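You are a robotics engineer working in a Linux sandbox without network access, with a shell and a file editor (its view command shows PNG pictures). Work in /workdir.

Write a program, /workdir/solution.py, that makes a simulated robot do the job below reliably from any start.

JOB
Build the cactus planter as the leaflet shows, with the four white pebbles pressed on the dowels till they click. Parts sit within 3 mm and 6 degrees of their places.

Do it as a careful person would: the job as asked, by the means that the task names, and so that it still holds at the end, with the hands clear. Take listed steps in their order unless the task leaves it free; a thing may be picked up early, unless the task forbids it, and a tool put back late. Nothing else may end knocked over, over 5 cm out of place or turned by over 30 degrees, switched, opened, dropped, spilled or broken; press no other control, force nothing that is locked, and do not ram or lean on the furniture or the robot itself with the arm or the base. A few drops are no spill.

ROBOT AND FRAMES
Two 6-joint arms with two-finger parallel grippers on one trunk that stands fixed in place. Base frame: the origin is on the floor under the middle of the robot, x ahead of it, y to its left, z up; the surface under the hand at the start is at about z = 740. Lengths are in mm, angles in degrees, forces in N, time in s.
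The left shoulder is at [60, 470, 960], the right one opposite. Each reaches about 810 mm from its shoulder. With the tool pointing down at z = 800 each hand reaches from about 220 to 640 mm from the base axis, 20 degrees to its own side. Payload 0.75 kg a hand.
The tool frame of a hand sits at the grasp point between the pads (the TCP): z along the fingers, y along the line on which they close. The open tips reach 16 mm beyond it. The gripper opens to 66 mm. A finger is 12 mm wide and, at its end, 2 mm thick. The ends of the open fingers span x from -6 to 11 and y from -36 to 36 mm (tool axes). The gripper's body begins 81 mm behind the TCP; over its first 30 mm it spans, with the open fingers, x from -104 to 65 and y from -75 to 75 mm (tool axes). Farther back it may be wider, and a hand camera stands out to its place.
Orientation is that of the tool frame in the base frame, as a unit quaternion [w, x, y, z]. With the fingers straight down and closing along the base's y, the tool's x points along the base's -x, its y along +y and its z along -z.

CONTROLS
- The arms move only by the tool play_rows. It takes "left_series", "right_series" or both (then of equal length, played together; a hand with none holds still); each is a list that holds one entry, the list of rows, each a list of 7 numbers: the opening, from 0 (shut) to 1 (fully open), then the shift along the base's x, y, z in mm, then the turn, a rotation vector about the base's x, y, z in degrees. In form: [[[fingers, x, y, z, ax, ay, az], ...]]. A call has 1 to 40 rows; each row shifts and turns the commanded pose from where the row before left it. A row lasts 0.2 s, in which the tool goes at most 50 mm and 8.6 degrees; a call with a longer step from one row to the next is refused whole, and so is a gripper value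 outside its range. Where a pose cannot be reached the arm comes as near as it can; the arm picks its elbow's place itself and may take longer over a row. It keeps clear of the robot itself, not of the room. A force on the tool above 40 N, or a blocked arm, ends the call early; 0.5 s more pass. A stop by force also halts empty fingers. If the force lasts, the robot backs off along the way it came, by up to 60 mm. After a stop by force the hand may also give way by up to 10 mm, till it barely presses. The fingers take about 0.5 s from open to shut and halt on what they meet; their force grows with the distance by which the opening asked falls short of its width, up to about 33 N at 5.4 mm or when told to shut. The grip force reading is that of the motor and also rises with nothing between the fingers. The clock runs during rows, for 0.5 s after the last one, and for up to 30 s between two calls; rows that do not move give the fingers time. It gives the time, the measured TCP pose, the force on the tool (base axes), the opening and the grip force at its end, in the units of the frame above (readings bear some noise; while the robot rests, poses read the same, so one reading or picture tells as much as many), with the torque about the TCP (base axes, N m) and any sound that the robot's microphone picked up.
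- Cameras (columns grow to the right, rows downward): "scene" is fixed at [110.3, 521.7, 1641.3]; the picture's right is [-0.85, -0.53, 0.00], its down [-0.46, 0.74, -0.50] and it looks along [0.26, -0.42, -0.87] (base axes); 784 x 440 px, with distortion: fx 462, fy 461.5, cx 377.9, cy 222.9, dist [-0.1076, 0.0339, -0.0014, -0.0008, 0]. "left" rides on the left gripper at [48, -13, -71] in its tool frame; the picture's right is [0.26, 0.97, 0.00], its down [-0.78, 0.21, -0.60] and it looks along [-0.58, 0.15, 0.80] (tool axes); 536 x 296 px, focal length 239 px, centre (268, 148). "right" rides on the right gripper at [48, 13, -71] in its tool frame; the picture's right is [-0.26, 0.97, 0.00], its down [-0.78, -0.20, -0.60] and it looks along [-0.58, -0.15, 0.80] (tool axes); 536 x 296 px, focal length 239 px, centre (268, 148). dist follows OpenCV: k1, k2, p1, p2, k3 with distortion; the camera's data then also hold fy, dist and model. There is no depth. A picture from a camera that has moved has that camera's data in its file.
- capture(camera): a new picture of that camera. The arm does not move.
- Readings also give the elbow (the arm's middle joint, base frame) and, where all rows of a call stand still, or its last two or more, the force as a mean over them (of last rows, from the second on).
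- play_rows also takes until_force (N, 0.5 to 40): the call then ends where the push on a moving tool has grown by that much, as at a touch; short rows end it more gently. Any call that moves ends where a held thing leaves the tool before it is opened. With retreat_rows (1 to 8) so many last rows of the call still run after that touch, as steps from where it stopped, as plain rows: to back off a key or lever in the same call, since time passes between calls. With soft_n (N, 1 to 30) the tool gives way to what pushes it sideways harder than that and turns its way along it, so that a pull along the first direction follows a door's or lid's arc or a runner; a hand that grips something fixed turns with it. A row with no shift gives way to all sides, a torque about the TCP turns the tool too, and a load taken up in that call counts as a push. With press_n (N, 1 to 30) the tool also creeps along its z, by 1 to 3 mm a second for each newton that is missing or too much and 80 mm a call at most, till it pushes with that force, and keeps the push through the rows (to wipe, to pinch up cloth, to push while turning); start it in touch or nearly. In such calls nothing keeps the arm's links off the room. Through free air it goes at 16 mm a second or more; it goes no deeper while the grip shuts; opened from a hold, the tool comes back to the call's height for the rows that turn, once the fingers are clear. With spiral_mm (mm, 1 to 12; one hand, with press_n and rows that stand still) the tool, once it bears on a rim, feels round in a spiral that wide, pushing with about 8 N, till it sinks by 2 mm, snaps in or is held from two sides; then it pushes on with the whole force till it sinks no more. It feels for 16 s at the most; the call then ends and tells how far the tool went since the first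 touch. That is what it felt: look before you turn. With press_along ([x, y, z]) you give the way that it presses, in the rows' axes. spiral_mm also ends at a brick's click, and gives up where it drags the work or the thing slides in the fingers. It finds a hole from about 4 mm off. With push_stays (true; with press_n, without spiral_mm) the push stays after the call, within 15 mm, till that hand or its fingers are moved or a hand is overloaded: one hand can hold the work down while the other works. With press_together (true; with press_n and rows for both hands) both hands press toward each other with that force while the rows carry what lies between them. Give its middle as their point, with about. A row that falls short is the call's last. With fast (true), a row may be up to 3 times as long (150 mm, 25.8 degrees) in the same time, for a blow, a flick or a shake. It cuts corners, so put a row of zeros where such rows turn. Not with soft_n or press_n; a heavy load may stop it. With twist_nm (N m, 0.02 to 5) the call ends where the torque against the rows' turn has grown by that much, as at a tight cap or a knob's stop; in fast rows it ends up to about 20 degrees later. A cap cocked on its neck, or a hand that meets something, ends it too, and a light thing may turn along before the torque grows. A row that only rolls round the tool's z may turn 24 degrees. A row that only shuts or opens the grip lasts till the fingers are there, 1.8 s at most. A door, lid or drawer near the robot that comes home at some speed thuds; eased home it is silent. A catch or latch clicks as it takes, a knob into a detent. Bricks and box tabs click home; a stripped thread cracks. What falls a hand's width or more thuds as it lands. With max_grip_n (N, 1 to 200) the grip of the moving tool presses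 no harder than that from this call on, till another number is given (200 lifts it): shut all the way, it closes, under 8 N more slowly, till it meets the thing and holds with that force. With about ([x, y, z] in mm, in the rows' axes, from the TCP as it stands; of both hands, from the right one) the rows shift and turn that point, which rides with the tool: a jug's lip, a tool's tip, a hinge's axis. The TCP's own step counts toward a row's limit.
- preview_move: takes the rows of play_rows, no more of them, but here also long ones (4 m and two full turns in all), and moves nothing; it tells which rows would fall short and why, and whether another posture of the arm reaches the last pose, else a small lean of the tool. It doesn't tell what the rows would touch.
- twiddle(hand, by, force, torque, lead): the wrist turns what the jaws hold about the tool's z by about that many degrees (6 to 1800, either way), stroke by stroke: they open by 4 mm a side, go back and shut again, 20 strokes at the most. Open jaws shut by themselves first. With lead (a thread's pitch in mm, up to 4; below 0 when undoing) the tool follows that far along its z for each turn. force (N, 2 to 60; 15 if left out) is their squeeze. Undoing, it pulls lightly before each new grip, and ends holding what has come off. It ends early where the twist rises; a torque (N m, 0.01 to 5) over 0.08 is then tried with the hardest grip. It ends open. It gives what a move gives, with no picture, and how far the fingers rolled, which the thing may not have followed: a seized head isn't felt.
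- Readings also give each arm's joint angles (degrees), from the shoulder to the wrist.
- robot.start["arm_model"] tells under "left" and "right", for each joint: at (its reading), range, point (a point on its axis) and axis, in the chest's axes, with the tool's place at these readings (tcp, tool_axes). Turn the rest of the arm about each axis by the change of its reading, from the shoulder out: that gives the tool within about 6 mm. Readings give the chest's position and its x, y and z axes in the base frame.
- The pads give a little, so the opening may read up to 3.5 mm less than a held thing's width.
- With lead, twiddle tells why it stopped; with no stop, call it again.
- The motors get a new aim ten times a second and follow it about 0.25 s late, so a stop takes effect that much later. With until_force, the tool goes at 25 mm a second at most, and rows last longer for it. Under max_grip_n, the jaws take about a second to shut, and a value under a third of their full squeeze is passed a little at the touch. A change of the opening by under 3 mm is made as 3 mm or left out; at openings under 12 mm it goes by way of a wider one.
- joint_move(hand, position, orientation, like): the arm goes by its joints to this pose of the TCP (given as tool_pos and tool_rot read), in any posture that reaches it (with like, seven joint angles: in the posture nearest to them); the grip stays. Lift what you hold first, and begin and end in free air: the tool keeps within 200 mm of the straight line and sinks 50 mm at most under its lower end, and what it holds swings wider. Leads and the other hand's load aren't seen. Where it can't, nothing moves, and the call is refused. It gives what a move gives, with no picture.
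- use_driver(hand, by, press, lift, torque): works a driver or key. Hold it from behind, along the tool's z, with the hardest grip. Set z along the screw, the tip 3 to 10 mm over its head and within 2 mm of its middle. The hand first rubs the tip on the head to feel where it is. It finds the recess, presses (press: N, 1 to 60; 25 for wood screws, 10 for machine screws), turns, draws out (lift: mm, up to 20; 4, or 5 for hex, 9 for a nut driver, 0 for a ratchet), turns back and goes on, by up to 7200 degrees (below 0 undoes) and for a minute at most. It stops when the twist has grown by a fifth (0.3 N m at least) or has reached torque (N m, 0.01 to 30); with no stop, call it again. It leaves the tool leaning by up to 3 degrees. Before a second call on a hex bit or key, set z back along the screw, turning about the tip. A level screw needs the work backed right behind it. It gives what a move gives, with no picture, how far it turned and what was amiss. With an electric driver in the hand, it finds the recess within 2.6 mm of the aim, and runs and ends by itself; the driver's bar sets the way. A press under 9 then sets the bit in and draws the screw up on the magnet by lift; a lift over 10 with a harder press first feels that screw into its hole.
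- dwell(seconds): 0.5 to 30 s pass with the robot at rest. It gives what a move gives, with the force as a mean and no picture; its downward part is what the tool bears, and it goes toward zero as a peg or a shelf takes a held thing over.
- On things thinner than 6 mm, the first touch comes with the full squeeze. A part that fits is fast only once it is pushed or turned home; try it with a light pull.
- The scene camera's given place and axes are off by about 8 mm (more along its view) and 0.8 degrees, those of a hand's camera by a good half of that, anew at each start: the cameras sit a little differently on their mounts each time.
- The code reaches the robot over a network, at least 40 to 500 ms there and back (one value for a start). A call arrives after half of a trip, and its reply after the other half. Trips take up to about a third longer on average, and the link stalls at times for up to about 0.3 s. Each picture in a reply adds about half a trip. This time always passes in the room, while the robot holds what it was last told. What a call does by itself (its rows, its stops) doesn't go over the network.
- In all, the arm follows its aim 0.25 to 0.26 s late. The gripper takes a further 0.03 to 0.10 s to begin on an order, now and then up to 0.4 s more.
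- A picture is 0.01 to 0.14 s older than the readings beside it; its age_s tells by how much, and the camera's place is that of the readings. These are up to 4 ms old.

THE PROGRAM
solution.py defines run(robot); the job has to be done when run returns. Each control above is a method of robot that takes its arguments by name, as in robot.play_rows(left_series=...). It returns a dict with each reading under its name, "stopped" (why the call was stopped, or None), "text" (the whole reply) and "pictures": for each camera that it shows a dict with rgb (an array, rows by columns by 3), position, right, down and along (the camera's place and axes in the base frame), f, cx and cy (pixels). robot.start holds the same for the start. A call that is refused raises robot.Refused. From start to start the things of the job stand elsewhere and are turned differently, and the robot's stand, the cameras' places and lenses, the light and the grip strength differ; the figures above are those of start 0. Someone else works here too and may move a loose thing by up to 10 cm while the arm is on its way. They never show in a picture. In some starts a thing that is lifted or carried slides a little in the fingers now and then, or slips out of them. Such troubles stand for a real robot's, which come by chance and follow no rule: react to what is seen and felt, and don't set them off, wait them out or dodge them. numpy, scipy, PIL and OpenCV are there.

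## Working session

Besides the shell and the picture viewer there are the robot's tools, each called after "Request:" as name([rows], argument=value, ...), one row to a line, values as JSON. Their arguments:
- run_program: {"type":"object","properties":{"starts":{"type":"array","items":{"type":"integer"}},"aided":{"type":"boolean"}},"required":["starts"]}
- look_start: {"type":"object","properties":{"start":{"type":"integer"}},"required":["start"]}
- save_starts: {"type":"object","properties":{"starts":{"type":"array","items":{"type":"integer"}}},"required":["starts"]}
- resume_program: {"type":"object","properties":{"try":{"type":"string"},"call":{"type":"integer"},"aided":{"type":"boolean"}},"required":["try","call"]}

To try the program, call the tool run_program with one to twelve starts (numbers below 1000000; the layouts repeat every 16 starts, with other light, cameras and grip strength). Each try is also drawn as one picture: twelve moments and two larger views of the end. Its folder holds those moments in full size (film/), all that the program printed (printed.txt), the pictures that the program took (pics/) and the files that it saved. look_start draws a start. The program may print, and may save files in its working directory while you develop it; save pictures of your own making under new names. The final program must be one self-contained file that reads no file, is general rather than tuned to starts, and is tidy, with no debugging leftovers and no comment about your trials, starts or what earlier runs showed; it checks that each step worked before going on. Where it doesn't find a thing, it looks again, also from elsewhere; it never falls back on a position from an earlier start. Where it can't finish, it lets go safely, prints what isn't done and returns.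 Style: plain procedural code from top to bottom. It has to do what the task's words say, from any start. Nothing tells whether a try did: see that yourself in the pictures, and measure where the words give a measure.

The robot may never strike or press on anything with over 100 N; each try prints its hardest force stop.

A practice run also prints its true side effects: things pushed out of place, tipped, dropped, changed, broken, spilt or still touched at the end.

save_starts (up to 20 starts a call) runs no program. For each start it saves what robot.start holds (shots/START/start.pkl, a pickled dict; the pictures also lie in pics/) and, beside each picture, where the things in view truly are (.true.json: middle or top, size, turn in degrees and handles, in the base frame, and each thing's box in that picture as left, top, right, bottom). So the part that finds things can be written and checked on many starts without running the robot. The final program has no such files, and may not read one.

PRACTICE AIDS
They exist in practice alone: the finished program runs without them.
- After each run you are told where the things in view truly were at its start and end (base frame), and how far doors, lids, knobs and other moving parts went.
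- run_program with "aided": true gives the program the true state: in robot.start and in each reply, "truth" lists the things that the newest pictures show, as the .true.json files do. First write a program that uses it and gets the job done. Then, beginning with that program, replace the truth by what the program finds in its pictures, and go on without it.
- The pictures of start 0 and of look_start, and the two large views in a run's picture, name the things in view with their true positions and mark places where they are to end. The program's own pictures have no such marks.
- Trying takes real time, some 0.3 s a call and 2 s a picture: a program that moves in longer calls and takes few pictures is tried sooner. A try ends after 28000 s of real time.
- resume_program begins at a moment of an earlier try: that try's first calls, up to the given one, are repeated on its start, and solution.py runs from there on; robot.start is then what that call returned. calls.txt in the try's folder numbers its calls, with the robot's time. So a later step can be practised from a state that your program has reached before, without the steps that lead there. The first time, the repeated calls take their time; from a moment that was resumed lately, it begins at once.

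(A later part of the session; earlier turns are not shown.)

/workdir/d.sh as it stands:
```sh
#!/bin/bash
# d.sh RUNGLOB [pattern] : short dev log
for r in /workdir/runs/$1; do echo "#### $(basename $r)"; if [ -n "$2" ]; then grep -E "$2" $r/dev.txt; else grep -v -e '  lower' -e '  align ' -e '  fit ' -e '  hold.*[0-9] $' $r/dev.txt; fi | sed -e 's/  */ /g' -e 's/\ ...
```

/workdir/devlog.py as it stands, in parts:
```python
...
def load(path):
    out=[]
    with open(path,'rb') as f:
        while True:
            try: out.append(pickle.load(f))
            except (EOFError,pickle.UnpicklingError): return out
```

Request:
run_program(starts=[64,65,66,67,68,69,70,71], aided=true)

```text
start 64: the program ran to its end; ended at 1904 s after 934 calls; force stops 1, the hardest at 47 N; side effects: none; picture: runs/025_start64/film.png
truly, at the start (base frame, mm): planter base middle [510.0, 32.0, 774.0], turned 54.0 degrees; long slat middle [346.0, 194.0, 754.0], turned -1.0 degrees; long slat middle [393.0, 260.0, 754.0], turned 11.0 degrees; long slat middle [374.0, 362.0, 754.0], turned 11.0 degrees; long slat middle [364.0, 413.0, 754.0], turned 11.0 degrees; short slat middle [269.0, -35.0, 746.0], turned 116.0 degrees; short slat middle [529.0, 291.0, 751.0], turned 125.0 degrees; gravel bed middle [407.0, -225.0, 774.0], turned -90.0 degrees; round pebble cactus middle [481.0, -391.0, 765.0], turned -102.0 degrees; tall pebble cactus middle [304.0, -15.0, 752.0], turned 93.0 degrees; flat pebble cactus middle [255.0, -254.0, 771.0], turned -4.0 degrees; pebble finial middle [343.0, 95.0, 750.0], turned -80.0 degrees; pebble finial middle [541.0, -375.0, 750.0], turned -136.0 degrees; pebble finial middle [318.0, -321.0, 758.0], turned -172.0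 degrees; pebble finial middle [466.0, -447.0, 750.0], turned 147.0 degrees; cactus board middle [410.0, -225.0, 753.0], turned -90.0 degrees
truly, at the end (base frame, mm): planter base middle [430.0, 17.0, 774.0], turned 75.0 degrees; long slat middle [394.0, 27.0, 764.0], turned 75.0 degrees; long slat middle [394.0, 27.0, 790.0], turned 75.0 degrees; long slat middle [468.0, 8.0, 790.0], turned 75.0 degrees; short slat middle [410.0, -63.0, 777.0], turned -15.0 degrees; short slat middle [452.0, 98.0, 777.0], turned 165.0 degrees; gravel bed middle [433.0, 19.0, 784.0], turned -105.0 degrees; round pebble cactus middle [446.0, 65.0, 819.0], turned -107.0 degrees; tall pebble cactus middle [306.0, -11.0, 750.0], turned 78.0 degrees; flat pebble cactus middle [422.0, -26.0, 825.0], turned -103.0 degrees; pebble finial middle [415.0, 107.0, 807.0], turned 161.0 degrees; pebble finial middle [445.0, -72.0, 807.0], turned -91.0 degrees; pebble finial middle [488.0, 87.0, 807.0], turned 114.0 degrees; pebble finial middle [372.0, -53.0, 807.0], turned 177.0 degrees; slat board middle [383.0, 311.0, 744.0], turned -79.0 degrees; towel middle [652.0, 591.0, 761.0], its own corners [[757.0, 614.0, 758.0], [757.0, 530.0, 749.0], [608.0, 619.0, 742.0], [560.0, 724.0, 743.0]], 26% lying open
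trouble 775 the tall cactus is out of reach
trouble 855 the long slat was not gripped
trouble 872 the left arm stopped: stopped in row 4 (left hand): the force on the tool passed its limit
trouble 934 the long slat is out of reach
undone 2 cpu 99

start 65: the program ran to its end; ended at 3130 s after 1543 calls; force stops 0; side effects: none; picture: runs/025_start65/film.png
truly, at the start (base frame, mm): planter base middle [514.0, -107.0, 774.0], turned -88.0 degrees; long slat middle [325.0, -147.0, 746.0], turned -82.0 degrees; long slat middle [460.0, 113.0, 754.0], turned 0.0 degrees; long slat middle [460.0, 217.0, 754.0], turned 0.0 degrees; long slat middle [505.0, 280.0, 754.0], turned -16.0 degrees; short slat middle [300.0, 169.0, 746.0], turned 101.0 degrees; short slat middle [524.0, 165.0, 754.0], turned 0.0 degrees; gravel bed middle [462.0, -431.0, 774.0], turned -97.0 degrees; round pebble cactus middle [604.0, -334.0, 765.0], turned -105.0 degrees; tall pebble cactus middle [420.0, -73.0, 775.0], turned 154.0 degrees; flat pebble cactus middle [632.0, -191.0, 771.0], turned 122.0 degrees; pebble finial middle [384.0, -390.0, 758.0], turned 157.0 degrees; pebble finial middle [307.0, -376.0, 750.0], turned -158.0 degrees; pebble finial middle [391.0, -445.0, 758.0], turned -99.0 degrees; pebble finial middle [617.0, -275.0, 750.0], turned 20.0 degrees; slat board middle [460.0, 165.0, 744.0], turned -90.0 degrees
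truly, at the end (base frame, mm): planter base middle [487.0, -132.0, 774.0], turned -107.0 degrees; long slat middle [451.0, -120.0, 764.0], turned -107.0 degrees; long slat middle [524.0, -143.0, 790.0], turned -107.0 degrees; long slat middle [524.0, -143.0, 764.0], turned 73.0 degrees; long slat middle [450.0, -120.0, 790.0], turned 73.0 degrees; short slat middle [463.0, -211.0, 777.0], turned 163.0 degrees; gravel bed middle [493.0, -118.0, 798.0], turned 73.0 degrees; round pebble cactus middle [573.0, -100.0, 756.0], turned 158.0 degrees; tall pebble cactus middle [483.0, -141.0, 831.0], turned -51.0 degrees; flat pebble cactus middle [572.0, -220.0, 749.0], turned 88.0 degrees; pebble finial middle [426.0, -199.0, 807.0], turned -99.0 degrees; pebble finial middle [548.0, -64.0, 807.0], turned 43.0 degrees; pebble finial middle [476.0, -41.0, 807.0], turned 168.0 degrees; pebble finial middle [499.0, -223.0, 807.0], turned 94.0 degrees
trouble 1297 the planter is not where it was
trouble 1390 the long slat is out of reach
trouble 1464 the base is not to be seen
e 1587, in survey
    if refit(world, nearest_views(views, world.base.pose[:3, 3], 10), assembly(world), 8) < 0.55:
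       ~~~~~^^^^^^^^^^^^^^^^^^^^^^^^^^^^^^^^^^^^^^^^^^^^^^^^^^^^^^^^^^^^^^^^^^^^^^^^^^^^^
  File "solution.py", line 1494, in refit
    scale = max(view.focus / length(camera_of(view)[:3, 3] - pose_of(things[0])[:3, 3]) for view in views)
ValueError: max() iterable argument is empty

undone 5 cpu 152

start 66: the program ran to its end; ended at 2371 s after 1273 calls; force stops 0; side effects: none; picture: runs/025_start66/film.png
truly, at the start (base frame, mm): planter base middle [512.0, -11.0, 774.0], turned -86.0 degrees; long slat middle [393.0, 41.0, 751.0], turned -97.0 degrees; long slat middle [460.0, 213.0, 754.0], turned 0.0 degrees; long slat middle [460.0, 317.0, 754.0], turned 0.0 degrees; long slat middle [460.0, 369.0, 754.0], turned 0.0 degrees; short slat middle [318.0, 136.0, 746.0], turned 88.0 degrees; short slat middle [600.0, 248.0, 751.0], turned -64.0 degrees; gravel bed middle [431.0, -265.0, 774.0], turned -91.0 degrees; round pebble cactus middle [535.0, -399.0, 765.0], turned -89.0 degrees; tall pebble cactus middle [492.0, -170.0, 785.0], turned 30.0 degrees; flat pebble cactus middle [610.0, 1.0, 771.0], turned 143.0 degrees; pebble finial middle [578.0, -161.0, 750.0], turned 150.0 degrees; pebble finial middle [305.0, -35.0, 750.0], turned 91.0 degrees; pebble finial middle [404.0, -157.0, 758.0], turned 163.0 degrees; pebble finial middle [349.0, -178.0, 758.0], turned -171.0 degrees; slat board middle [460.0, 265.0, 744.0], turned -90.0 degrees
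truly, at the end (base frame, mm): planter base middle [415.0, -11.0, 774.0], turned -53.0 degrees; long slat middle [385.0, -34.0, 764.0], turned 127.0 degrees; long slat middle [445.0, 12.0, 764.0], turned -53.0 degrees; long slat middle [385.0, -34.0, 790.0], turned -53.0 degrees; long slat middle [446.0, 12.0, 790.0], turned -53.0 degrees; short slat middle [365.0, 55.0, 777.0], turned -142.0 degrees; short slat middle [465.0, -77.0, 777.0], turned -143.0 degrees; gravel bed middle [415.0, -11.0, 784.0], turned 127.0 degrees; round pebble cactus middle [387.0, 26.0, 819.0], turned -50.0 degrees; tall pebble cactus middle [414.0, -11.0, 829.0], turned 113.0 degrees; flat pebble cactus middle [443.0, -48.0, 825.0], turned -55.0 degrees; pebble finial middle [495.0, -55.0, 807.0], turned 66.0 degrees; pebble finial middle [394.0, 77.0, 807.0], turned 25.0 degrees; pebble finial middle [434.0, -100.0, 807.0], turned -71.0 degrees; pebble finial middle [334.0, 32.0, 807.0], turned -30.0 degrees; cactus board middle [434.0, -265.0, 753.0], turned -91.0 degrees
trouble 97 the base is not where it was
built
undone 0 cpu 176

start 67: the program ran to its end; ended at 1885 s after 1018 calls; force stops 0; side effects: none; picture: runs/025_start67/film.png
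truly, at the start (base frame, mm): planter base middle [553.0, 133.0, 774.0], turned 166.0 degrees; long slat middle [460.0, 261.0, 754.0], turned 0.0 degrees; long slat middle [460.0, 313.0, 754.0], turned 0.0 degrees; long slat middle [460.0, 417.0, 754.0], turned 0.0 degrees; long slat middle [460.0, 469.0, 754.0], turned 0.0 degrees; short slat middle [396.0, 365.0, 754.0], turned 0.0 degrees; short slat middle [308.0, 280.0, 746.0], turned 88.0 degrees; gravel bed middle [479.0, -144.0, 774.0], turned -85.0 degrees; round pebble cactus middle [372.0, -231.0, 765.0], turned -140.0 degrees; tall pebble cactus middle [588.0, -312.0, 775.0], turned -55.0 degrees; flat pebble cactus middle [581.0, -10.0, 771.0], turned -79.0 degrees; pebble finial middle [374.0, 126.0, 750.0], turned -24.0 degrees; pebble finial middle [499.0, 25.0, 750.0], turned 33.0 degrees; pebble finial middle [347.0, 193.0, 750.0], turned -152.0 degrees; pebble finial middle [319.0, -8.0, 750.0], turned -165.0 degrees; slat board middle [460.0, 365.0, 744.0], turned -90.0 degrees
truly, at the end (base frame, mm): planter base middle [428.0, 95.0, 774.0], turned -147.0 degrees; long slat middle [408.0, 127.0, 764.0], turned 33.0 degrees; long slat middle [408.0, 128.0, 790.0], turned -147.0 degrees; long slat middle [448.0, 63.0, 790.0], turned -147.0 degrees; short slat middle [359.0, 50.0, 777.0], turned -57.0 degrees; short slat middle [499.0, 140.0, 777.0], turned -57.0 degrees; gravel bed middle [427.0, 93.0, 784.0], turned -147.0 degrees; round pebble cactus middle [466.0, 118.0, 819.0], turned 24.0 degrees; tall pebble cactus middle [428.0, 93.0, 829.0], turned 45.0 degrees; flat pebble cactus middle [390.0, 68.0, 825.0], turned 43.0 degrees; pebble finial middle [478.0, 171.0, 807.0], turned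 90.0 degrees; pebble finial middle [518.0, 107.0, 807.0], turned 49.0 degrees; pebble finial middle [379.0, 18.0, 807.0], turned -99.0 degrees; pebble finial middle [338.0, 81.0, 807.0], turned 53.0 degrees; slat board middle [460.0, 365.0, 744.0], turned -90.0 degrees
trouble 489 the pebble is out of reach
trouble 661 the planter is not where it was
built
undone 0 cpu 102

start 68: the program ran to its end; ended at 1484 s after 787 calls; force stops 0; side effects: none; picture: runs/025_start68/film.png
truly, at the start (base frame, mm): planter base middle [545.0, 134.0, 774.0], turned -168.0 degrees; long slat middle [460.0, 261.0, 754.0], turned 0.0 degrees; long slat middle [460.0, 313.0, 754.0], turned 0.0 degrees; long slat middle [460.0, 417.0, 754.0], turned 0.0 degrees; long slat middle [469.0, 479.0, 754.0], turned -9.0 degrees; short slat middle [297.0, 311.0, 746.0], turned 72.0 degrees; short slat middle [625.0, 294.0, 746.0], turned -81.0 degrees; gravel bed middle [457.0, -175.0, 774.0], turned -90.0 degrees; round pebble cactus middle [328.0, -245.0, 765.0], turned -46.0 degrees; tall pebble cactus middle [578.0, -67.0, 775.0], turned 162.0 degrees; flat pebble cactus middle [586.0, -257.0, 771.0], turned -47.0 degrees; pebble finial middle [373.0, 172.0, 750.0], turned -10.0 degrees; pebble finial middle [339.0, -332.0, 750.0], turned 130.0 degrees; pebble finial middle [530.0, 8.0, 750.0], turned -27.0 degrees; pebble finial middle [669.0, -263.0, 750.0], turned -91.0 degrees; cactus board middle [460.0, -175.0, 753.0], turned -90.0 degrees
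truly, at the end (base frame, mm): planter base middle [414.0, 58.0, 774.0], turned -130.0 degrees; long slat middle [385.0, 82.0, 790.0], turned 50.0 degrees; long slat middle [443.0, 34.0, 790.0], turned 50.0 degrees; long slat middle [385.0, 83.0, 764.0], turned 50.0 degrees; short slat middle [468.0, 122.0, 777.0], turned -40.0 degrees; short slat middle [361.0, -6.0, 777.0], turned -40.0 degrees; gravel bed middle [415.0, 59.0, 784.0], turned -130.0 degrees; round pebble cactus middle [446.0, 95.0, 819.0], turned -129.0 degrees; tall pebble cactus middle [415.0, 58.0, 829.0], turned -143.0 degrees; flat pebble cactus middle [387.0, 25.0, 825.0], turned 50.0 degrees; pebble finial middle [332.0, 19.0, 807.0], turned -169.0 degrees; pebble finial middle [438.0, 147.0, 807.0], turned -180.0 degrees; pebble finial middle [496.0, 98.0, 807.0], turned 151.0 degrees; slat board middle [460.0, 365.0, 744.0], turned -90.0 degrees
built
undone 0 cpu 73

start 69: the program ran to its end; ended at 2494 s after 1295 calls; force stops 0; side effects: none; picture: runs/025_start69/film.png
truly, at the start (base frame, mm): planter base middle [577.0, -27.0, 774.0], turned -94.0 degrees; long slat middle [406.0, 79.0, 752.0], turned 124.0 degrees; long slat middle [463.0, 212.0, 754.0], turned 4.0 degrees; long slat middle [455.0, 316.0, 754.0], turned 4.0 degrees; long slat middle [451.0, 368.0, 754.0], turned 4.0 degrees; short slat middle [468.0, 471.0, 746.0], turned 135.0 degrees; short slat middle [548.0, 129.0, 753.0], turned -143.0 degrees; gravel bed middle [457.0, -275.0, 774.0], turned -90.0 degrees; round pebble cactus middle [384.0, -193.0, 766.0], turned 27.0 degrees; tall pebble cactus middle [352.0, -71.0, 775.0], turned -173.0 degrees; flat pebble cactus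 middle [586.0, -357.0, 771.0], turned 163.0 degrees; pebble finial middle [363.0, -482.0, 750.0], turned 179.0 degrees; pebble finial middle [623.0, -430.0, 750.0], turned 19.0 degrees; pebble finial middle [438.0, -460.0, 750.0], turned 111.0 degrees; pebble finial middle [430.0, -48.0, 750.0], turned 117.0 degrees; slat board middle [459.0, 264.0, 744.0], turned -86.0 degrees
truly, at the end (base frame, mm): planter base middle [417.0, -5.0, 774.0], turned -45.0 degrees; long slat middle [390.0, -32.0, 764.0], turned 135.0 degrees; long slat middle [445.0, 22.0, 790.0], turned -45.0 degrees; long slat middle [390.0, -31.0, 790.0], turned -45.0 degrees; short slat middle [475.0, -63.0, 777.0], turned -135.0 degrees; short slat middle [359.0, 54.0, 777.0], turned -135.0 degrees; gravel bed middle [419.0, -4.0, 784.0], turned 135.0 degrees; round pebble cactus middle [385.0, -188.0, 766.0], turned 23.0 degrees; tall pebble cactus middle [418.0, -4.0, 829.0], turned 131.0 degrees; flat pebble cactus middle [421.0, -132.0, 749.0], turned -124.0 degrees; pebble finial middle [332.0, 27.0, 807.0], turned 105.0 degrees; pebble finial middle [449.0, -90.0, 807.0], turned 171.0 degrees; pebble finial middle [386.0, 81.0, 807.0], turned -83.0 degrees; pebble finial middle [503.0, -37.0, 807.0], turned -162.0 degrees; cactus board middle [460.0, -275.0, 753.0], turned -90.0 degrees; leaflet middle [847.0, -4.0, 873.0], turned -75.0 degrees
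trouble 1077 the round cactus was not gripped
trouble 1147 the round cactus is out of reach
trouble 1225 the round cactus was not gripped
trouble 1295 the round cactus is out of reach
undone 2 cpu 161

start 70: the program ran to its end; ended at 1810 s after 835 calls; force stops 0; side effects: none; picture: runs/025_start70/film.png
truly, at the start (base frame, mm): planter base middle [572.0, 7.0, 774.0], turned 30.0 degrees; long slat middle [379.0, 67.0, 751.0], turned -58.0 degrees; long slat middle [448.0, 210.0, 754.0], turned 1.0 degrees; long slat middle [446.0, 314.0, 754.0], turned 1.0 degrees; long slat middle [446.0, 366.0, 754.0], turned 1.0 degrees; short slat middle [319.0, 306.0, 753.0], turned 75.0 degrees; short slat middle [667.0, 195.0, 746.0], turned -52.0 degrees; gravel bed middle [457.0, -275.0, 774.0], turned -90.0 degrees; round pebble cactus middle [591.0, -204.0, 765.0], turned -164.0 degrees; tall pebble cactus middle [293.0, -242.0, 775.0], turned -49.0 degrees; flat pebble cactus middle [574.0, -118.0, 771.0], turned -156.0 degrees; pebble finial middle [344.0, -232.0, 751.0], turned 129.0 degrees; pebble finial middle [426.0, -64.0, 750.0], turned -166.0 degrees; pebble finial middle [320.0, -160.0, 750.0], turned 18.0 degrees; pebble finial middle [308.0, -84.0, 750.0], turned -102.0 degrees; slat board middle [447.0, 262.0, 744.0], turned -89.0 degrees
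truly, at the end (base frame, mm): pebble finial middle [480.0, 85.0, 807.0], turned 175.0 degrees; cactus board middle [460.0, -275.0, 753.0], turned -90.0 degrees; slat board middle [447.0, 262.0, 744.0], turned -89.0 degrees
built
undone 0 cpu 77

start 71: the program ran to its end; ended at 1431 s after 855 calls; force stops 0; side effects: none; picture: runs/025_start71/film.png
truly, at the start (base frame, mm): planter base middle [515.0, -5.0, 774.0], turned -7.0 degrees; long slat middle [600.0, 106.0, 751.0], turned 1.0 degrees; long slat middle [489.0, 205.0, 754.0], turned -8.0 degrees; long slat middle [503.0, 309.0, 754.0], turned -8.0 degrees; long slat middle [510.0, 360.0, 754.0], turned -8.0 degrees; short slat middle [356.0, 116.0, 746.0], turned 143.0 degrees; short slat middle [560.0, 248.0, 754.0], turned -8.0 degrees; gravel bed middle [457.0, -275.0, 774.0], turned -90.0 degrees; round pebble cactus middle [525.0, -150.0, 765.0], turned -142.0 degrees; tall pebble cactus middle [617.0, -164.0, 775.0], turned -180.0 degrees; flat pebble cactus middle [349.0, -29.0, 771.0], turned 104.0 degrees; pebble finial middle [581.0, -251.0, 750.0], turned 34.0 degrees; pebble finial middle [324.0, 27.0, 750.0], turned 29.0 degrees; pebble finial middle [312.0, -268.0, 750.0], turned -171.0 degrees; pebble finial middle [390.0, -436.0, 750.0], turned -165.0 degrees; slat board middle [496.0, 257.0, 744.0], turned -98.0 degrees
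truly, at the end (base frame, mm): planter base middle [407.0, -27.0, 774.0], turned -14.0 degrees; long slat middle [418.0, 10.0, 790.0], turned -14.0 degrees; long slat middle [418.0, 10.0, 764.0], turned 166.0 degrees; short slat middle [488.0, -47.0, 777.0], turned 76.0 degrees; short slat middle [327.0, -7.0, 777.0], turned 76.0 degrees; gravel bed middle [409.0, -25.0, 784.0], turned -14.0 degrees; pebble finial middle [337.0, 30.0, 807.0], turned 175.0 degrees; cactus board middle [460.0, -275.0, 753.0], turned -90.0 degrees
built
undone 0 cpu 85
```

```bash
cd /workdir; ./d.sh '025_start65' 'site|dragged|move part|aligned|SEATED|FAILED|wiggle|TROUBLE|SLID|no way|survey|Error|HEARD t|seat gap| grip ' | cut -c1-130 | head -120
```

```text
#### 025_start65
survey 64 doubted [] missing []
site [485. -135.] -107.8 17.19 stay 19.6 []
 grip 7.5 of 8 tilt 7.0 joints [31.53 51.5 62.59 -4.42 57.71 0.39]
dragged [-0.06 0. -0.12 -2.14 -1.55 0.26]
 grip 20.9 of 22 tilt 0.0 joints [53.39 33.6 103.54 -5. 41.44 -42.97]
 > aligned 102 long slat true-mine [3.9 -1.4 -1.8] z 815.0 tilt 1 /1 dyaw 0 
 wiggle 8.57 [-0.93 -0.38 -8.57]
 wiggle 8.39 [-1.72 -1.03 -8.39]
 wiggle 2.84 [-1.05 -0.42 -2.84]
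 hold 346.57 0.72 0.95 SLID
 seat gap 2.38 [-0.62 -0.04 0.25] [1.09 -0.2 -0.54]
 > SEATED 123 long slat true-mine [0.3 -0.5 0.4] z 764.0 tilt 0 /0 dyaw 0 
move part long slat
 grip 20.9 of 22 tilt -21.0 joints [27.02 51.81 67.21 13.28 78.81 25.06]
 grip 20.9 of 22 tilt -7.0 joints [50.38 36.79 97.29 2.63 39.73 136.83]
 > aligned 173 long slat true-mine [-1.9 0.5 -1.3] z 814.0 tilt 0 /1 dyaw -0 
 wiggle 8.2 [-0.93 -0.39 -8.2]
 wiggle 7.87 [-0.97 -1.38 -7.87]
 > FAILED 177 long slat true-mine [-1.4 -0.1 -0.3] z 814.0 tilt 1 /1 dyaw 0 
 > aligned 188 long slat true-mine [-1.8 0.2 -1.1] z 817.0 tilt 1 /1 dyaw -1 
 wiggle 2.56 [-1.78 -0.62 -2.56]
 seat gap 2.08 [1.45 -0.86 -0.01] [3.19 2.37 0.36]
 > SEATED 206 long slat true-mine [-0.3 0.4 0.5] z 764.0 tilt 0 /0 dyaw 0 
 grip 20.9 of 22 tilt -35.0 joints [64.24 64.66 48.76 27.33 41.05 125.37]
 > aligned 230 short slat true-mine [1.7 2.7 -0.8] z 817.0 tilt 1 /1 dyaw -0 
 wiggle 7.63 [-1.83 -0.99 -7.63]
 wiggle 7.36 [-3.25 -1.15 -7.36]
 > FAILED 235 short slat true-mine [1.9 2.9 0.4] z 814.0 tilt 1 /1 dyaw -0 
 > aligned 247 short slat true-mine [1.6 3. 0.6] z 818.0 tilt 1 /1 dyaw -1 
 wiggle 6.9 [-0.93 -1.79 -6.9]
 wiggle 6.67 [-3.37 -1.22 -6.67]
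 > FAILED 252 short slat true-mine [1.5 2.9 0.9] z 814.0 tilt 1 /1 dyaw -0 
 hold 358.32 0.86 0.95 SLID
 > aligned 263 short slat true-mine [1.6 2.1 0.1] z 818.0 tilt 2 /1 dyaw 1 
 wiggle 7.03 [-2.14 -1.62 -7.03]
 wiggle 6.87 [-3.98 -1.47 -6.87]
 > FAILED 269 short slat true-mine [1.6 2.6 1.] z 814.0 tilt 2 /1 dyaw 0 
 > aligned 280 short slat true-mine [2.5 2.9 0.5] z 818.0 tilt 1 /1 dyaw -1 
 wiggle 6.35 [-2.11 -0.94 -6.35]
 wiggle 6.28 [-4.18 -1.44 -6.28]
 > FAILED 286 short slat true-mine [2.7 2.5 1.7] z 814.0 tilt 1 /1 dyaw 0 
 grip 20.9 of 22 tilt 0.0 joints [26.64 31.61 105.25 -4.67 42.46 33.28]
 > aligned 329 short slat true-mine [0.2 -3.8 -1.1] z 816.0 tilt 1 /1 dyaw 0 
 wiggle 8.22 [-0.66 -0.76 -8.22]
 wiggle 8.26 [-1.35 -1.04 -8.26]
 hold 299.01 0.65 0.95 SLID
 seat gap 2.26 [0.84 0.01 0.74] [1.63 0.18 -0.93]
 > SEATED 347 short slat true-mine [0.6 -0.7 0.5] z 777.0 tilt 0 /0 dyaw -0 
 grip 20.9 of 22 tilt 35.0 joints [41.55 40.82 94.93 -52.69 26.56 89.94]
 > aligned 369 short slat true-mine [0.4 0.8 1.4] z 819.0 tilt 1 /1 dyaw -0 
 wiggle 5.61 [-0.12 1.3 -5.61]
 seat gap 0.94 [0.33 0.09 -0.24] [-2.99 -0.27 0.48]
 > SEATED 385 short slat true-mine [-0.4 -0.8 0.3] z 777.0 tilt 0 /0 dyaw 0 
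move part long slat
 grip 20.9 of 22 tilt -21.0 joints [21.2 56.07 58.75 5.3 84.92 6.75]
 grip 20.9 of 22 tilt 0.0 joints [55.44 37.9 94.53 -4.38 46.11 -27.76]
 > aligned 437 long slat true-mine [3.1 -1.1 -1.6] z 816.0 tilt 1 /0 dyaw -0 
 wiggle 8.74 [-1.59 -0.58 -8.74]
 wiggle 2.97 [-0.82 -0.83 -2.97]
 hold 362.79 0.83 0.93 SLID
 seat gap 2.22 [-0.34 0.13 0.01] [0.13 0.27 -0.55]
 > SEATED 454 long slat true-mine [-0.7 -0.6 0.4] z 790.0 tilt 0 /0 dyaw -1 
move part long slat
 grip 20.9 of 22 tilt -21.0 joints [47.06 42.42 86.48 -21.7 38.21 -113.36]
 grip 20.9 of 22 tilt -7.0 joints [51.48 37.11 96.95 3.26 40.25 136.82]
 > aligned 506 long slat true-mine [-1.4 0.6 -0.5] z 817.0 tilt 0 /1 dyaw -1 
 wiggle 8.14 [-0.91 -0.64 -8.14]
 wiggle 7.86 [-1.51 0.21 -7.86]
 hold 333.81 0.17 0.34 SLID
 seat gap -0.55 [2.72 -3.34 0.24] [5.24 2.31 1.63]
 > SEATED 521 long slat true-mine [0.2 2. 13.4] z 803.0 tilt 8 /0 dyaw -1 
 grip 22.0 of 23.6 tilt 14.0 joints [18.89 54.18 62.83 4.01 49.93 -31.]
 > aligned 549 pebble true-mine [2.4 0.1 -2.6] z 818.0 tilt 1 /1 dyaw 19 
 seat gap 1.98 [-0.78 -0.07 0.1] [1.43 -0.18 0.58]
 > SEATED 562 pebble true-mine [0.5 0. 2.] z 809.0 tilt 4 /0 dyaw 22 
 grip 21.5 of 23.6 tilt -7.0 joints [14.91 25.39 118.41 -2.8 42.49 14.78]
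 > aligned 606 pebble true-mine [3. 0.1 -1.5] z 820.0 tilt 1 /0 dyaw -22 
 wiggle 7.0 [-0.96 -2.32 -7.]
 seat gap 0.92 [-1. 0.29 -0.19] [1.29 1.53 0.8]
 > SEATED 616 pebble true-mine [-0.3 -0.2 2.] z 809.0 tilt 0 /0 dyaw -22 
 grip 22.3 of 23.4 tilt -28.0 joints [33.38 28.99 121.94 -20.09 54.36 -13.26]
 > aligned 662 pebble true-mine [-2.2 -0. -0.3] z 821.0 tilt 2 /2 dyaw 23 
 wiggle 5.94 [-0.65 -0.54 -5.94]
 wiggle 2.57 [-0.78 -1.06 -2.57]
 seat gap 2.24 [1.75 -0.46 1.08] [4.03 1.14 1.04]
 > SEATED 677 pebble true-mine [0.6 0.1 2.] z 809.0 tilt 0 /0 dyaw 29 
 grip 23.5 of 23.6 tilt -7.0 joints [6.17 25.3 118.5 -4.38 42.89 7.26]
 > aligned 722 pebble true-mine [0.1 0.3 -1.8] z 818.0 tilt 2 /2 dyaw 81 
 seat gap 0.91 [2.36 -0.55 0.03] [2.12 1.58 1.04]
 > SEATED 733 pebble true-mine [0.9 0.3 2.] z 809.0 tilt 0 /0 dyaw 79 
 grip 49.9 of 50.0 tilt 0.0 joints [8.13 25.87 105.75 -4.14 48.95 105.49]
 > aligned 773 bed true-mine [-6.5 -1.1 -2.2] z 822.0 tilt 3 /1 dyaw 0 
 wiggle 8.76 [-1.4 0.27 -8.76]
 wiggle 15.2 [-1.8 -0.99 -15.2]
 wiggle 14.77 [-3.34 -2.58 -14.77]
 hold 573.06 0.46 0.58 SLID
 seat gap 12.4 [-1.38 -1.41 0.13] [-0.41 -2.97 -8.69]
 > FAILED 786 bed true-mine [-13.8 -0.8 7.4] z 798.0 tilt 12 /2 dyaw 0 
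 hold 577.02 0.55 0.63 SLID
 > aligned 802 bed true-mine [-14.2 -1.3 3.7] z 825.0 tilt 9 /1 dyaw 0 
 wiggle 11.76 [-1.56 -0.65 -11.76]
 wiggle 11.54 [-2.71 -1.95 -11.54]
 seat gap 11.31 [-1.43 0.36 -0.34] [-0.73 -2.85 -9.32]
 > FAILED 811 bed true-mine [-17.6 -0.7 6.7] z 798.0 tilt 12 /2 dyaw -0 
 > aligned 828 bed true-mine [-13.5 -1.6 4.8] z 825.0 tilt 11 /1 dyaw 0 
 wiggle 11.2 [-0.99 0.08 -11.2]
 wiggle 11.21 [-3.37 -2.17 -11.21]
 seat gap 11.05 [-1.68 0.11 -0.31] [-0.56 -3.21 -8.7]
 > FAILED 838 bed true-mine [-17.6 -0.9 7.3] z 798.0 tilt 12 /2 dyaw 1 
 hold 572.97 0.53 0.59 SLID
 > aligned 851 bed true-mine [-13.2 -1.6 5.7] z 831.0 tilt 12 /1 dyaw 1 
 wiggle 9.54 [-2.53 -0.75 -9.54]
 wiggle 9.51 [-3.87 -1.5 -9.51]
 seat gap 9.6 [-1.2 0.11 -0.24] [-0.49 -3.22 -7.54]
 > FAILED 863 bed true-mine [-14.8 -0.2 8.5] z 798.0 tilt 12 /1 dyaw 1 
 grip 49.9 of 50.0 tilt 0.0 joints [48.03 29.46 101.51 -3.35 48.99 140.55]
 hold 573.56 0.61 0.69 SLID
 > aligned 903 bed true-mine [13.9 -1.2 -2.2] z 822.0 tilt 2 /0 dyaw -0 
 wiggle 8.56 [-1.88 -0.82 -8.56]
```

View /workdir/runs/025_start70/film.png

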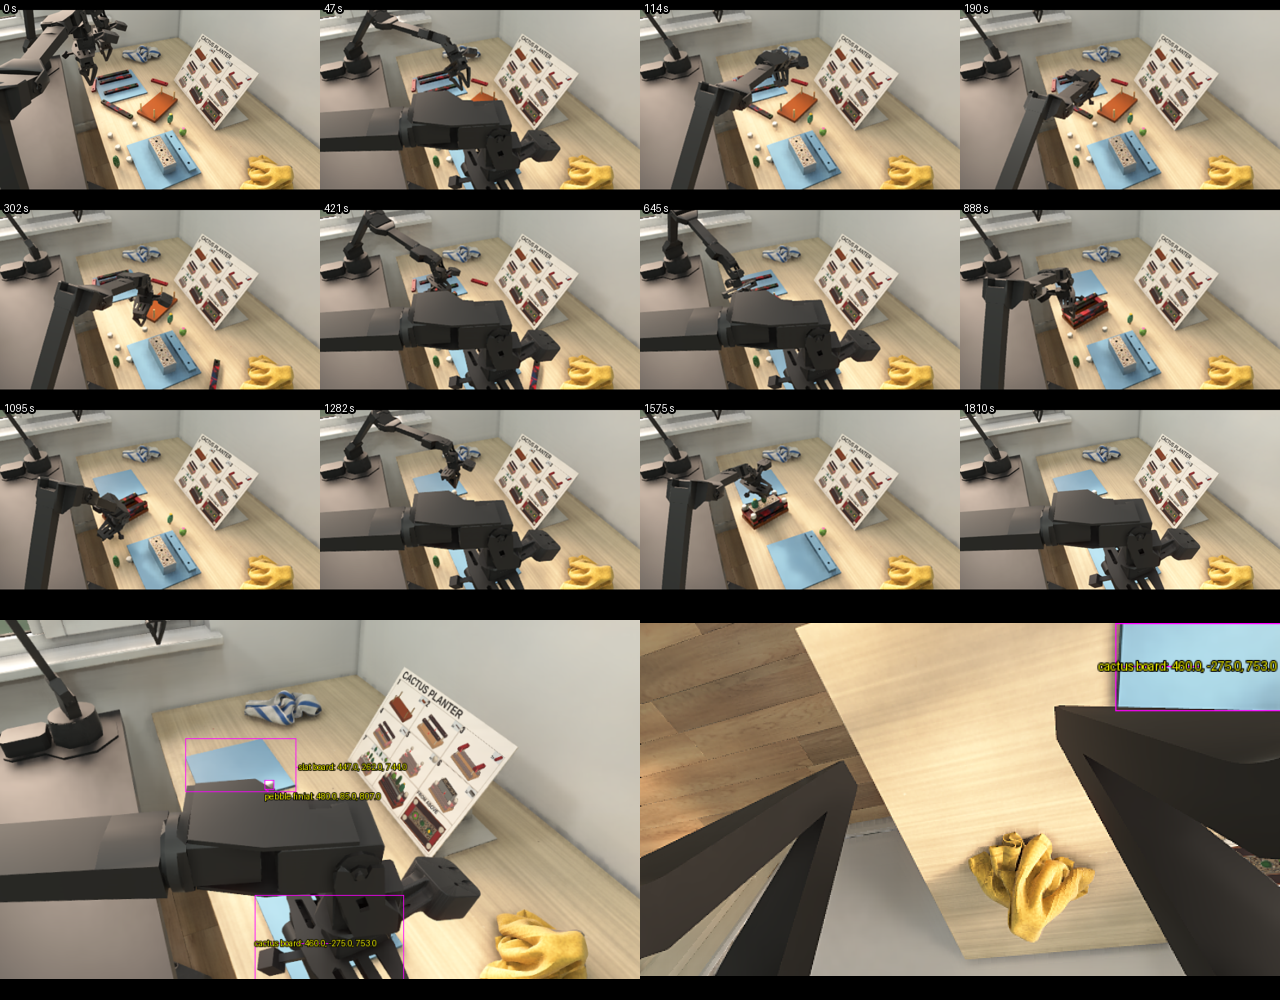

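```bash
cd /workdir && cat > tm.py <<'E'
import devlog,sys,glob,numpy as np,pickle
for run in sorted(glob.glob('runs/'+sys.argv[1])):
    f=open(run+'/log.pkl','rb'); D={}; t0=0; s0=0; X=[]
    while True:
        try: n,kw,r,t=pickle.load(f)
        except Exception: break
        s=r.get('time',s0); D.setdefault(n,[]).append((t-t0,s-s0,len(r['pictures']))); X.append((t,s)); t0=t; s0=s
    print(run[-7:],'real %.0f sim %.0f'%(t0,s0),' '.join('%s n%d real %.1f sim %.1f pics %.1f;'%(k,len(v),*np.mean(v,0)) for k,v in D.items() if k in('capture','play_rows')),'real/sim by quarter',[round(float((X[(i+1)*(len(X)-1)//4][0]-X[i*(len(X)-1)//4][0])/(X[(i+1)*(len(X)-1)//4][1]-X[i*(len(X)-1)//4][1])),1) for i in range(4)])
E
python tm.py '025_*'; python tm.py '024_*'; du -sh runs; df -h /workdir | tail -1
```

```text
start64 real 3330 sim 1903 play_rows n659 real 4.5 sim 2.9 pics 0.0; capture n272 real 1.3 sim 0.0 pics 1.0; real/sim by quarter [1.5, 2.0, 2.1, 1.5]
start65 real 6149 sim 3130 play_rows n1128 real 5.0 sim 2.8 pics 0.0; capture n413 real 1.3 sim 0.0 pics 1.0; real/sim by quarter [1.7, 1.8, 2.6, 1.8]
start66 real 3602 sim 2370 play_rows n880 real 3.6 sim 2.7 pics 0.0; capture n391 real 1.0 sim 0.0 pics 1.0; real/sim by quarter [1.5, 1.4, 1.6, 1.6]
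start67 real 3083 sim 1885 play_rows n696 real 3.9 sim 2.7 pics 0.0; capture n320 real 1.0 sim 0.0 pics 1.0; real/sim by quarter [1.4, 1.9, 1.5, 1.7]
start68 real 2468 sim 1484 play_rows n551 real 4.0 sim 2.7 pics 0.0; capture n234 real 1.1 sim 0.0 pics 1.0; real/sim by quarter [1.4, 2.0, 1.7, 1.6]
start69 real 4225 sim 2494 play_rows n885 real 4.3 sim 2.8 pics 0.0; capture n408 real 1.0 sim 0.0 pics 1.0; real/sim by quarter [1.6, 1.7, 2.0, 1.5]
start70 real 2972 sim 1810 play_rows n590 real 4.4 sim 3.1 pics 0.0; capture n243 real 1.4 sim 0.0 pics 1.0; real/sim by quarter [1.3, 1.9, 1.8, 1.6]
start71 real 2472 sim 1431 play_rows n604 real 3.7 sim 2.4 pics 0.0; capture n249 real 1.0 sim 0.0 pics 1.0; real/sim by quarter [1.4, 2.0, 1.9, 1.7]
start35 real 1064 sim 754 play_rows n262 real 3.5 sim 2.9 pics 0.0; capture n125 real 1.1 sim 0.0 pics 1.0; real/sim by quarter [1.3, 1.5, 1.4, 1.4]
start38 real 1253 sim 876 play_rows n334 real 3.3 sim 2.6 pics 0.0; capture n138 real 1.0 sim 0.0 pics 1.0; real/sim by quarter [1.3, 1.4, 1.5, 1.5]
start40 real 1214 sim 802 play_rows n314 real 3.5 sim 2.5 pics 0.0; capture n136 real 0.9 sim 0.0 pics 1.0; real/sim by quarter [1.3, 1.5, 1.7, 1.6]
start42 real 1816 sim 1310 play_rows n460 real 3.4 sim 2.8 pics 0.0; capture n222 real 1.1 sim 0.0 pics 1.0; real/sim by quarter [1.3, 1.5, 1.4, 1.4]
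start43 real 1280 sim 853 play_rows n304 real 3.7 sim 2.8 pics 0.0; capture n156 real 1.0 sim 0.0 pics 1.0; real/sim by quarter [1.3, 1.6, 1.4, 1.6]
start46 real 815 sim 572 play_rows n215 real 3.3 sim 2.7 pics 0.0; capture n112 real 1.0 sim 0.0 pics 1.0; real/sim by quarter [1.3, 1.6, 1.3, 1.6]
4.9G	runs
/dev/vda        252G  6.4G   75G   8% /
```

```bash
cd /workdir && for s in 64 66 67 68 69 70 71; do echo "## $s"; grep -E 'aligned|FAILED|TROUBLE|SEATED|dragged|HEARD t' runs/025_start$s/dev.txt | sed -e 's/  */ /g' -e 's/\[ /[/g' -e 's/ \]/]/g' -e 's/true-mine//' -e 's/ > aligned/A/' -e 's/ slat//' -e 's/ cactus//' | awk '/^A/{sub(/ z .*tilt/," t"); sub(/ dyaw.*/,""); printf "%s; ",$0; next} /FAILED/{printf "FAIL; "; next} /SEATED/{match($0,/z [0-9]+/); z=substr($0,RSTART,RLENGTH); print "ok",z; next} {print}' | cut -c1-260; done
```

```text
## 64
dragged [0.02 -0.04 1.33 -4.1 4.34 0.17]
A 102 long  [-1.2 -1.3 0.4] t 0 /0; ok z 764
A 142 long  [-1.5 0.6 0.2] t 0 /0; ok z 764
A 184 short  [-1. -0.6 0.8] t 2 /1; ok z 777
A 223 short  [-0.9 2.5 -0.9] t 0 /0; FAIL; A 238 short  [-0.4 2.5 -0.8] t 0 /0; ok z 777
A 276 long  [-1. -0.6 1.] t 0 /0; ok z 790
A 312 long  [-1.6 -0.3 0.6] t 1 /0; ok z 790
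A 353 pebble  [-0.9 2.7 0.7] t 1 /0; ok z 809
A 403 pebble  [0.2 -0.3 0.6] t 0 /1; ok z 809
A 453 pebble  [0.9 1.7 0.1] t 0 /0; ok z 809
A 502 pebble  [-1.8 1.5 0.7] t 0 /0; ok z 809
A 548 bed  [-0.9 1.7 -0.6] t 0 /0; FAIL; A 572 bed  [-4.4 1.9 1.2] t 10 /0; FAIL; A 594 bed  [-4.9 1.2 1.] t 11 /0; FAIL; A 618 bed  [-2. 0.9 3.3] t 9 /0; FAIL; A 666 bed  [-0.3 0.6 -1.2] t 1 /0; ok z 784
A 713 round  [-2.1 1.4 1.2] t 1 /0; ok z 819
A 752 flat  [-2. 2.1 -0.1] t 0 /1; ok z 825
TROUBLE 775 the tall is out of reach
TROUBLE 855 the long was not gripped
TROUBLE 872 the left arm stopped: stopped in row 4 (left hand): the force on the tool passed its limit at 47 N (the readings are from after the stop); the commanded pose is now the measured one
TROUBLE 934 the long is out of reach
## 66
TROUBLE 97 the base is not where it was
dragged [-0.01 0.02 2.89 -2.02 7.39 0.19]
A 198 long  [1.8 1.1 1.] t 0 /0; FAIL; A 214 long  [0.8 -0. 1.9] t 0 /0; ok z 764
A 249 long  [1.3 0.8 0.5] t 0 /0; FAIL; A 265 long  [1.3 0.2 0.7] t 0 /0; ok z 764
A 303 short  [0.3 0.1 0.8] t 1 /1; ok z 777
A 730 short  [0.7 0.2 0.2] t 1 /0; ok z 777
A 768 long  [1.4 1.1 0.9] t 1 /1; ok z 790
A 802 long  [0.2 1.2 1.4] t 0 /0; ok z 790
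A 840 pebble  [1.1 -0.8 0.5] t 0 /1; ok z 809
A 895 pebble  [0.8 -1.1 0.4] t 1 /0; ok z 809
A 947 pebble  [0.6 -0.5 0.7] t 0 /0; ok z 809
A 1001 pebble  [0.6 -0.8 0.3] t 0 /0; ok z 809
A 1043 bed  [0.5 -0.3 0.1] t 1 /0; ok z 784
A 1085 round  [-0.8 -0. 0.8] t 1 /0; ok z 819
A 1127 tall  [0.3 -0.9 1.5] t 1 /1; ok z 829
A 1198 flat  [0.8 0. 0.3] t 1 /0; ok z 825
## 67
dragged [-0.06 -0.04 -1.98 4.59 -3.43 -0.18]
A 132 long  [-0.1 -1.4 0.5] t 0 /0; ok z 764
A 170 long  [-0.1 -0.7 0.6] t 0 /0; ok z 764
A 210 short  [0.2 -0.4 2.2] t 1 /0; ok z 777
A 244 short  [0.7 -1.2 1.3] t 0 /0; ok z 777
A 281 long  [-0.3 -1.1 0.2] t 0 /0; ok z 790
A 318 long  [1.4 -0.3 0.7] t 0 /0; ok z 790
A 360 pebble  [-0.7 -1. 0.1] t 1 /1; ok z 809
A 409 pebble  [-0.7 -1.7 0.9] t 0 /0; ok z 809
A 459 pebble  [-0.5 -0.7 0.6] t 0 /0; ok z 809
TROUBLE 489 the pebble is out of reach
A 578 pebble  [-0. 0.3 1.] t 3 /1; ok z 809
A 625 bed  [-1.2 -0.8 -3.8] t 1 /1; ok z 784
TROUBLE 661 the planter is not where it was
A 769 tall  [-2.9 -1.7 0.4] t 1 /2; ok z 829
A 810 round  [-6.4 0.9 0.2] t 5 /1; FAIL; A 829 round  [-4.7 1.6 0.1] t 2 /1; FAIL; A 848 round  [-6.4 1.9 0.] t 2 /1; FAIL; A 897 round  [0.6 0.9 1.] t 1 /2; ok z 819
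A 944 flat  [-0.4 -1.4 1.6] t 2 /3; ok z 825
## 68
dragged [0.09 -0.02 -0.69 -2.44 2.47 0.07]
A 99 long  [-0.8 0.7 0.4] t 0 /0; ok z 764
A 137 long  [-0.3 0.8 0.7] t 0 /0; ok z 764
A 176 short  [-0.5 0.2 0.3] t 1 /0; ok z 777
A 213 short  [-0.1 0.3 0.8] t 1 /0; ok z 777
A 246 long  [0.2 0.5 1.2] t 0 /0; ok z 790
A 281 long  [-0.5 0.4 1.1] t 1 /1; ok z 790
A 317 pebble  [-0.9 0.5 1.3] t 0 /0; ok z 809
A 366 pebble  [0.8 1.1 1.4] t 1 /0; ok z 809
A 448 pebble  [-0.8 0.9 2.] t 1 /1; ok z 809
A 531 pebble  [-1.3 1.4 1.1] t 1 /1; ok z 809
A 577 bed  [0.6 1.3 -0.2] t 2 /2; ok z 784
A 623 flat  [-1.4 2.2 0.2] t 4 /1; ok z 825
A 666 tall  [-2.6 0.6 -0.7] t 4 /1; ok z 829
A 711 round  [0.1 0.4 1.2] t 2 /1; ok z 819
## 69
dragged [0.07 -0.17 -1.38 3.54 2.78 -0.37]
A 194 long  [0.6 0.3 -0.6] t 0 /0; ok z 764
A 232 long  [1.1 -0.6 0.6] t 0 /0; FAIL; A 248 long  [0.1 -0.8 0.7] t 0 /0; ok z 764
A 285 short  [-0. 0.1 0.6] t 1 /0; ok z 777
A 473 short  [-1.4 0.8 -0.6] t 0 /0; ok z 777
A 511 long  [-0.7 -0.2 0.8] t 0 /0; ok z 790
A 542 long  [-0.6 -0.2 0.9] t 0 /0; ok z 790
A 580 pebble  [-1.1 0.5 -0.8] t 1 /0; ok z 809
A 631 pebble  [0. 0.3 1.1] t 7 /1; FAIL; A 649 pebble  [-0.6 0.1 1.2] t 7 /0; ok z 809
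A 699 pebble  [-1.3 1.4 0.3] t 0 /1; ok z 809
A 747 pebble  [-0.3 2.7 0.2] t 1 /1; ok z 809
A 797 bed  [-1.3 0.3 0.4] t 1 /1; ok z 784
A 842 tall  [-2.3 1. -0.1] t 1 /0; ok z 829
A 882 flat  [-2.4 2.3 0.6] t 4 /1; FAIL; A 902 flat  [-2.7 2.9 -0.] t 2 /0; FAIL; A 918 flat  [-2.6 3.4 0.4] t 3 /1; FAIL; A 935 flat  [-2. 3.3 0.5] t 2 /0; FAIL; A 982 flat  [-2.1 3.1 1.] t 3 /1; FAIL; A 998 flat  [-1.7 3.9 0.7] t 2 /0; FAIL; A 1017 flat  [-2
TROUBLE 1147 the round is out of reach
TROUBLE 1225 the round was not gripped
TROUBLE 1295 the round is out of reach
## 70
dragged [-0.09 0. -2.02 -1.68 5.91 -0.34]
A 169 long  [-1.8 0.4 -0.2] t 0 /0; ok z 764
A 210 long  [2.1 0.1 -0.7] t 0 /0; ok z 764
A 250 short  [0.1 0.6 0.5] t 3 /0; ok z 777
A 285 short  [-0. 1.1 0.6] t 1 /1; ok z 777
A 320 long  [1.5 1. 0.3] t 0 /0; ok z 790
A 357 long  [1. 1.3 0.] t 0 /0; ok z 790
A 400 pebble  [2.1 -1.4 -3.2] t 2 /0; FAIL; A 416 pebble  [1.5 -1.9 -3.] t 5 /0; ok z 809
A 469 pebble  [-0.3 0.6 -0.] t 1 /1; ok z 809
A 517 pebble  [0.3 0.3 0.4] t 1 /0; ok z 809
A 570 pebble  [1.5 -0.3 2.4] t 7 /0; ok z 809
A 615 bed  [0.8 0.2 0.4] t 1 /1; FAIL; A 636 bed  [1.2 -0.8 0.6] t 0 /0; ok z 784
A 678 flat  [-0.1 -0.1 0.5] t 4 /1; ok z 825
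A 721 tall  [0.7 -1.5 -0.2] t 1 /0; ok z 829
A 760 round  [0.2 -0.5 0.9] t 2 /0; ok z 819
## 71
dragged [0.04 -0.01 2.38 -0.43 1.91 -0.13]
A 168 long  [-0.5 -0. -0.] t 1 /1; ok z 764
A 206 long  [-0.4 0.1 0.2] t 0 /0; ok z 764
A 246 short  [0. -0.6 0.6] t 0 /0; ok z 777
A 308 short  [-1. 0.1 0.6] t 1 /0; FAIL; A 327 short  [-0.4 -0. 0.8] t 1 /0; ok z 777
A 366 long  [1.2 -0.6 0.5] t 1 /0; ok z 790
A 405 long  [0.1 -0.2 4.5] t 21 /1; ok z 790
A 443 pebble  [0. -0.2 0.2] t 0 /0; ok z 809
A 495 pebble  [0.2 0.4 0.2] t 1 /1; ok z 809
A 553 pebble  [-0.6 1.4 -0.4] t 1 /0; ok z 809
A 601 pebble  [0.2 -0. 1.1] t 0 /1; ok z 809
A 652 bed  [-0. -0.7 0.2] t 0 /1; ok z 784
A 696 round  [1.8 0.5 0.3] t 1 /0; ok z 819
A 738 tall  [0.1 -0.1 0.4] t 1 /0; ok z 829
A 781 flat  [2.5 1.2 0.7] t 2 /1; ok z 825
```

```bash
cd /workdir && cat > seg.sh <<'E'
#!/bin/bash
# seg.sh RUN FROMCALL TOCALL [exclude regex]: dev log between calls
awk -v a=$2 -v b=$3 '{ if ($1=="fit") n=$2; else if ($1==">") n=$3; else if ($2=="state") n=$3; else if ($1=="TROUBLE"||$1=="survey") n=$2; if (n>=a && n<=b) print }' /workdir/runs/$1/dev.txt | grep -v -E "${4:-  lower|  align }" | sed -e 's/  */ /g' -e 's/\[ /[/g' -e 's/ \]/]/g' | cut -c1-150
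E
chmod +x seg.sh; head -3 runs/025_start65/dev.txt; ./seg.sh 025_start65 78 125;  ./seg.sh 025_start65 207 235
```

```text
calibrated [0.81]
  recognise bed 0.55 [ 460.43 -419.77  773.95] 0.16
  recognise long slat 0.99 [456.25 219.26 754.28] 0.89
=== state 81 t 189.9
take long slat right cost 0.11
 fit 83 long slat [480.23 1.] [-0.01 -0.02 0.01 0.49 -0.74 -0.]
 fit 85 long slat [517.94 1.] [-0.01 -0.03 -0.02 0.18 -0.18 -0.01]
 grip 20.9 of 22 tilt 0.0 joints [53.39 33.6 103.54 -5. 41.44 -42.97]
 fit 90 long slat [421.14 1.] [-0.26 -0.25 -0.24 -0.23 -0.77 -0.18]
 > gripped 90 long slat true-mine [0.2 0.2 1.2] z 747.0 tilt 0 /1 dyaw 0 
 fit 92 long slat [417.89 1.] [-0.14 -0.41 0.07 -0.33 -0.1 -0.45]
 hold 416.02 1.0 1.0 
 fit 96 long slat [413.3 1.] [-0.27 -0.14 0.04 0.37 -0.14 -0.73]
 hold 416.02 0.99 1.0 
 fit 96 base [866.67 0.94] [0.01 -0.01 -0.04 0.36 -0.11 -0.01]
 fit 99 long slat [413.65 1.] [-0.25 -0.21 0.02 0.3 -0.14 -0.8]
 hold 415.98 0.99 1.0 
 > aligned 102 long slat true-mine [3.9 -1.4 -1.8] z 815.0 tilt 1 /1 dyaw 0 
 wiggle 8.57 [-0.93 -0.38 -8.57]
 wiggle 8.39 [-1.72 -1.03 -8.39]
 entry gap -2.7 joints [44.04 44.36 69.33 -4.98 66.78 -26.8]
 wiggle 2.84 [-1.05 -0.42 -2.84]
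 fit 120 long slat [411.99 0.95] [-0.16 -1.67 -0.16 0.98 -0.03 0.36]
 hold 346.57 0.72 0.95 SLID
 seat gap 2.38 [-0.62 -0.04 0.25] [1.09 -0.2 -0.54]
 fit 123 long slat [447.71 0.96] [-0. -0.03 -0.12 0.62 -0.6 0.1]
 fit 123 base [504.29 0.99] [-0. -0. -0.19 3.02 -0.9 -0.01]
 > SEATED 123 long slat true-mine [0.3 -0.5 0.4] z 764.0 tilt 0 /0 dyaw 0 
=== state 123 t 275.3
move part long slat
take long slat left cost 3.0
 fit 208 short slat [398.05 0.95] [0.01 0.01 0.32 -0.21 -0.1 -0.01]
 fit 210 short slat [540.52 0.89] [0.02 -0.01 -0.2 -0.24 -0.18 0.05]
 grip 20.9 of 22 tilt -35.0 joints [64.24 64.66 48.76 27.33 41.05 125.37]
 fit 215 short slat [358.28 0.96] [0.3 0.45 -0.26 0.13 0.5 0.08]
 > gripped 215 short slat true-mine [1.2 -0.5 1.] z 747.0 tilt 0 /1 dyaw 0 
 fit 217 short slat [357.63 0.91] [-0.07 1.81 -0.09 0.19 0.07 0.17]
 hold 358.28 0.91 0.91 
 fit 222 short slat [357.64 0.93] [0.06 0.65 -0. -0.09 0.04 -0.13]
 hold 358.28 0.93 0.93 
 fit 222 base [402.41 0.98] [-0. 0. -0.16 -1.02 0.1 0.18]
 fit 225 short slat [368.59 0.95] [0.01 -0.78 -0.28 -0.05 -0.08 0.17]
 hold 358.31 0.95 0.95 
 > aligned 230 short slat true-mine [1.7 2.7 -0.8] z 817.0 tilt 1 /1 dyaw -0 
 wiggle 7.63 [-1.83 -0.99 -7.63]
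 wiggle 7.36 [-3.25 -1.15 -7.36]
 entry gap 7.07 joints [49.18 28.41 106.46 -55.43 41.02 -74.63]
 > FAILED 235 short slat true-mine [1.9 2.9 0.4] z 814.0 tilt 1 /1 dyaw -0 
```

```bash
cd /workdir && (python replay.py 025_start65 60 1000 | tail -1 | cut -c1-600 & python replay.py 025_start69 780 1100 | tail -1| cut -c1-600; wait); ls -la runs/025_start65/fits.pkl
```

```text
[66, 68, 83, 85, 90, 92, 96, 96, 99, 120, 123, 126, 128, 133, 135, 137, 152, 154, 158, 160, 164, 164, 167, 179, 183, 183, 186, 203, 206, 208, 210, 215, 217, 222, 222, 225, 237, 241, 241, 244, 254, 258, 258, 261, 271, 275, 275, 278, 288, 290, 307, 309, 314, 316, 320, 320, 323, 344, 347, 350, 352, 357, 359, 363, 363, 366, 382, 385, 387, 389, 394, 396, 398, 414, 416, 421, 423, 427, 427, 430, 451, 454, 457, 459, 464, 466, 469, 485, 487, 493, 495, 499, 499, 502, 518, 521, 529, 531, 537, 539, 543, 543, 546, 559, 562, 564, 586, 588, 593, 595, 599, 599, 602, 613, 616, 618, 638, 640, 646, 648, 652, 652
[783, 785, 789, 789, 792, 810, 813, 822, 824, 829, 831, 835, 835, 838, 850, 853, 862, 864, 868, 870, 874, 874, 877, 890, 894, 894, 897, 909, 913, 913, 916, 926, 930, 930, 933, 942, 944, 964, 966, 970, 972, 976, 976, 979, 988, 992, 992, 995, 1005, 1009, 1009, 1012, 1025, 1029, 1029, 1032, 1042, 1044, 1069, 1071]
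-rw-r--r-- 1 agent agent 741500393 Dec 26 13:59 runs/025_start65/fits.pkl
```

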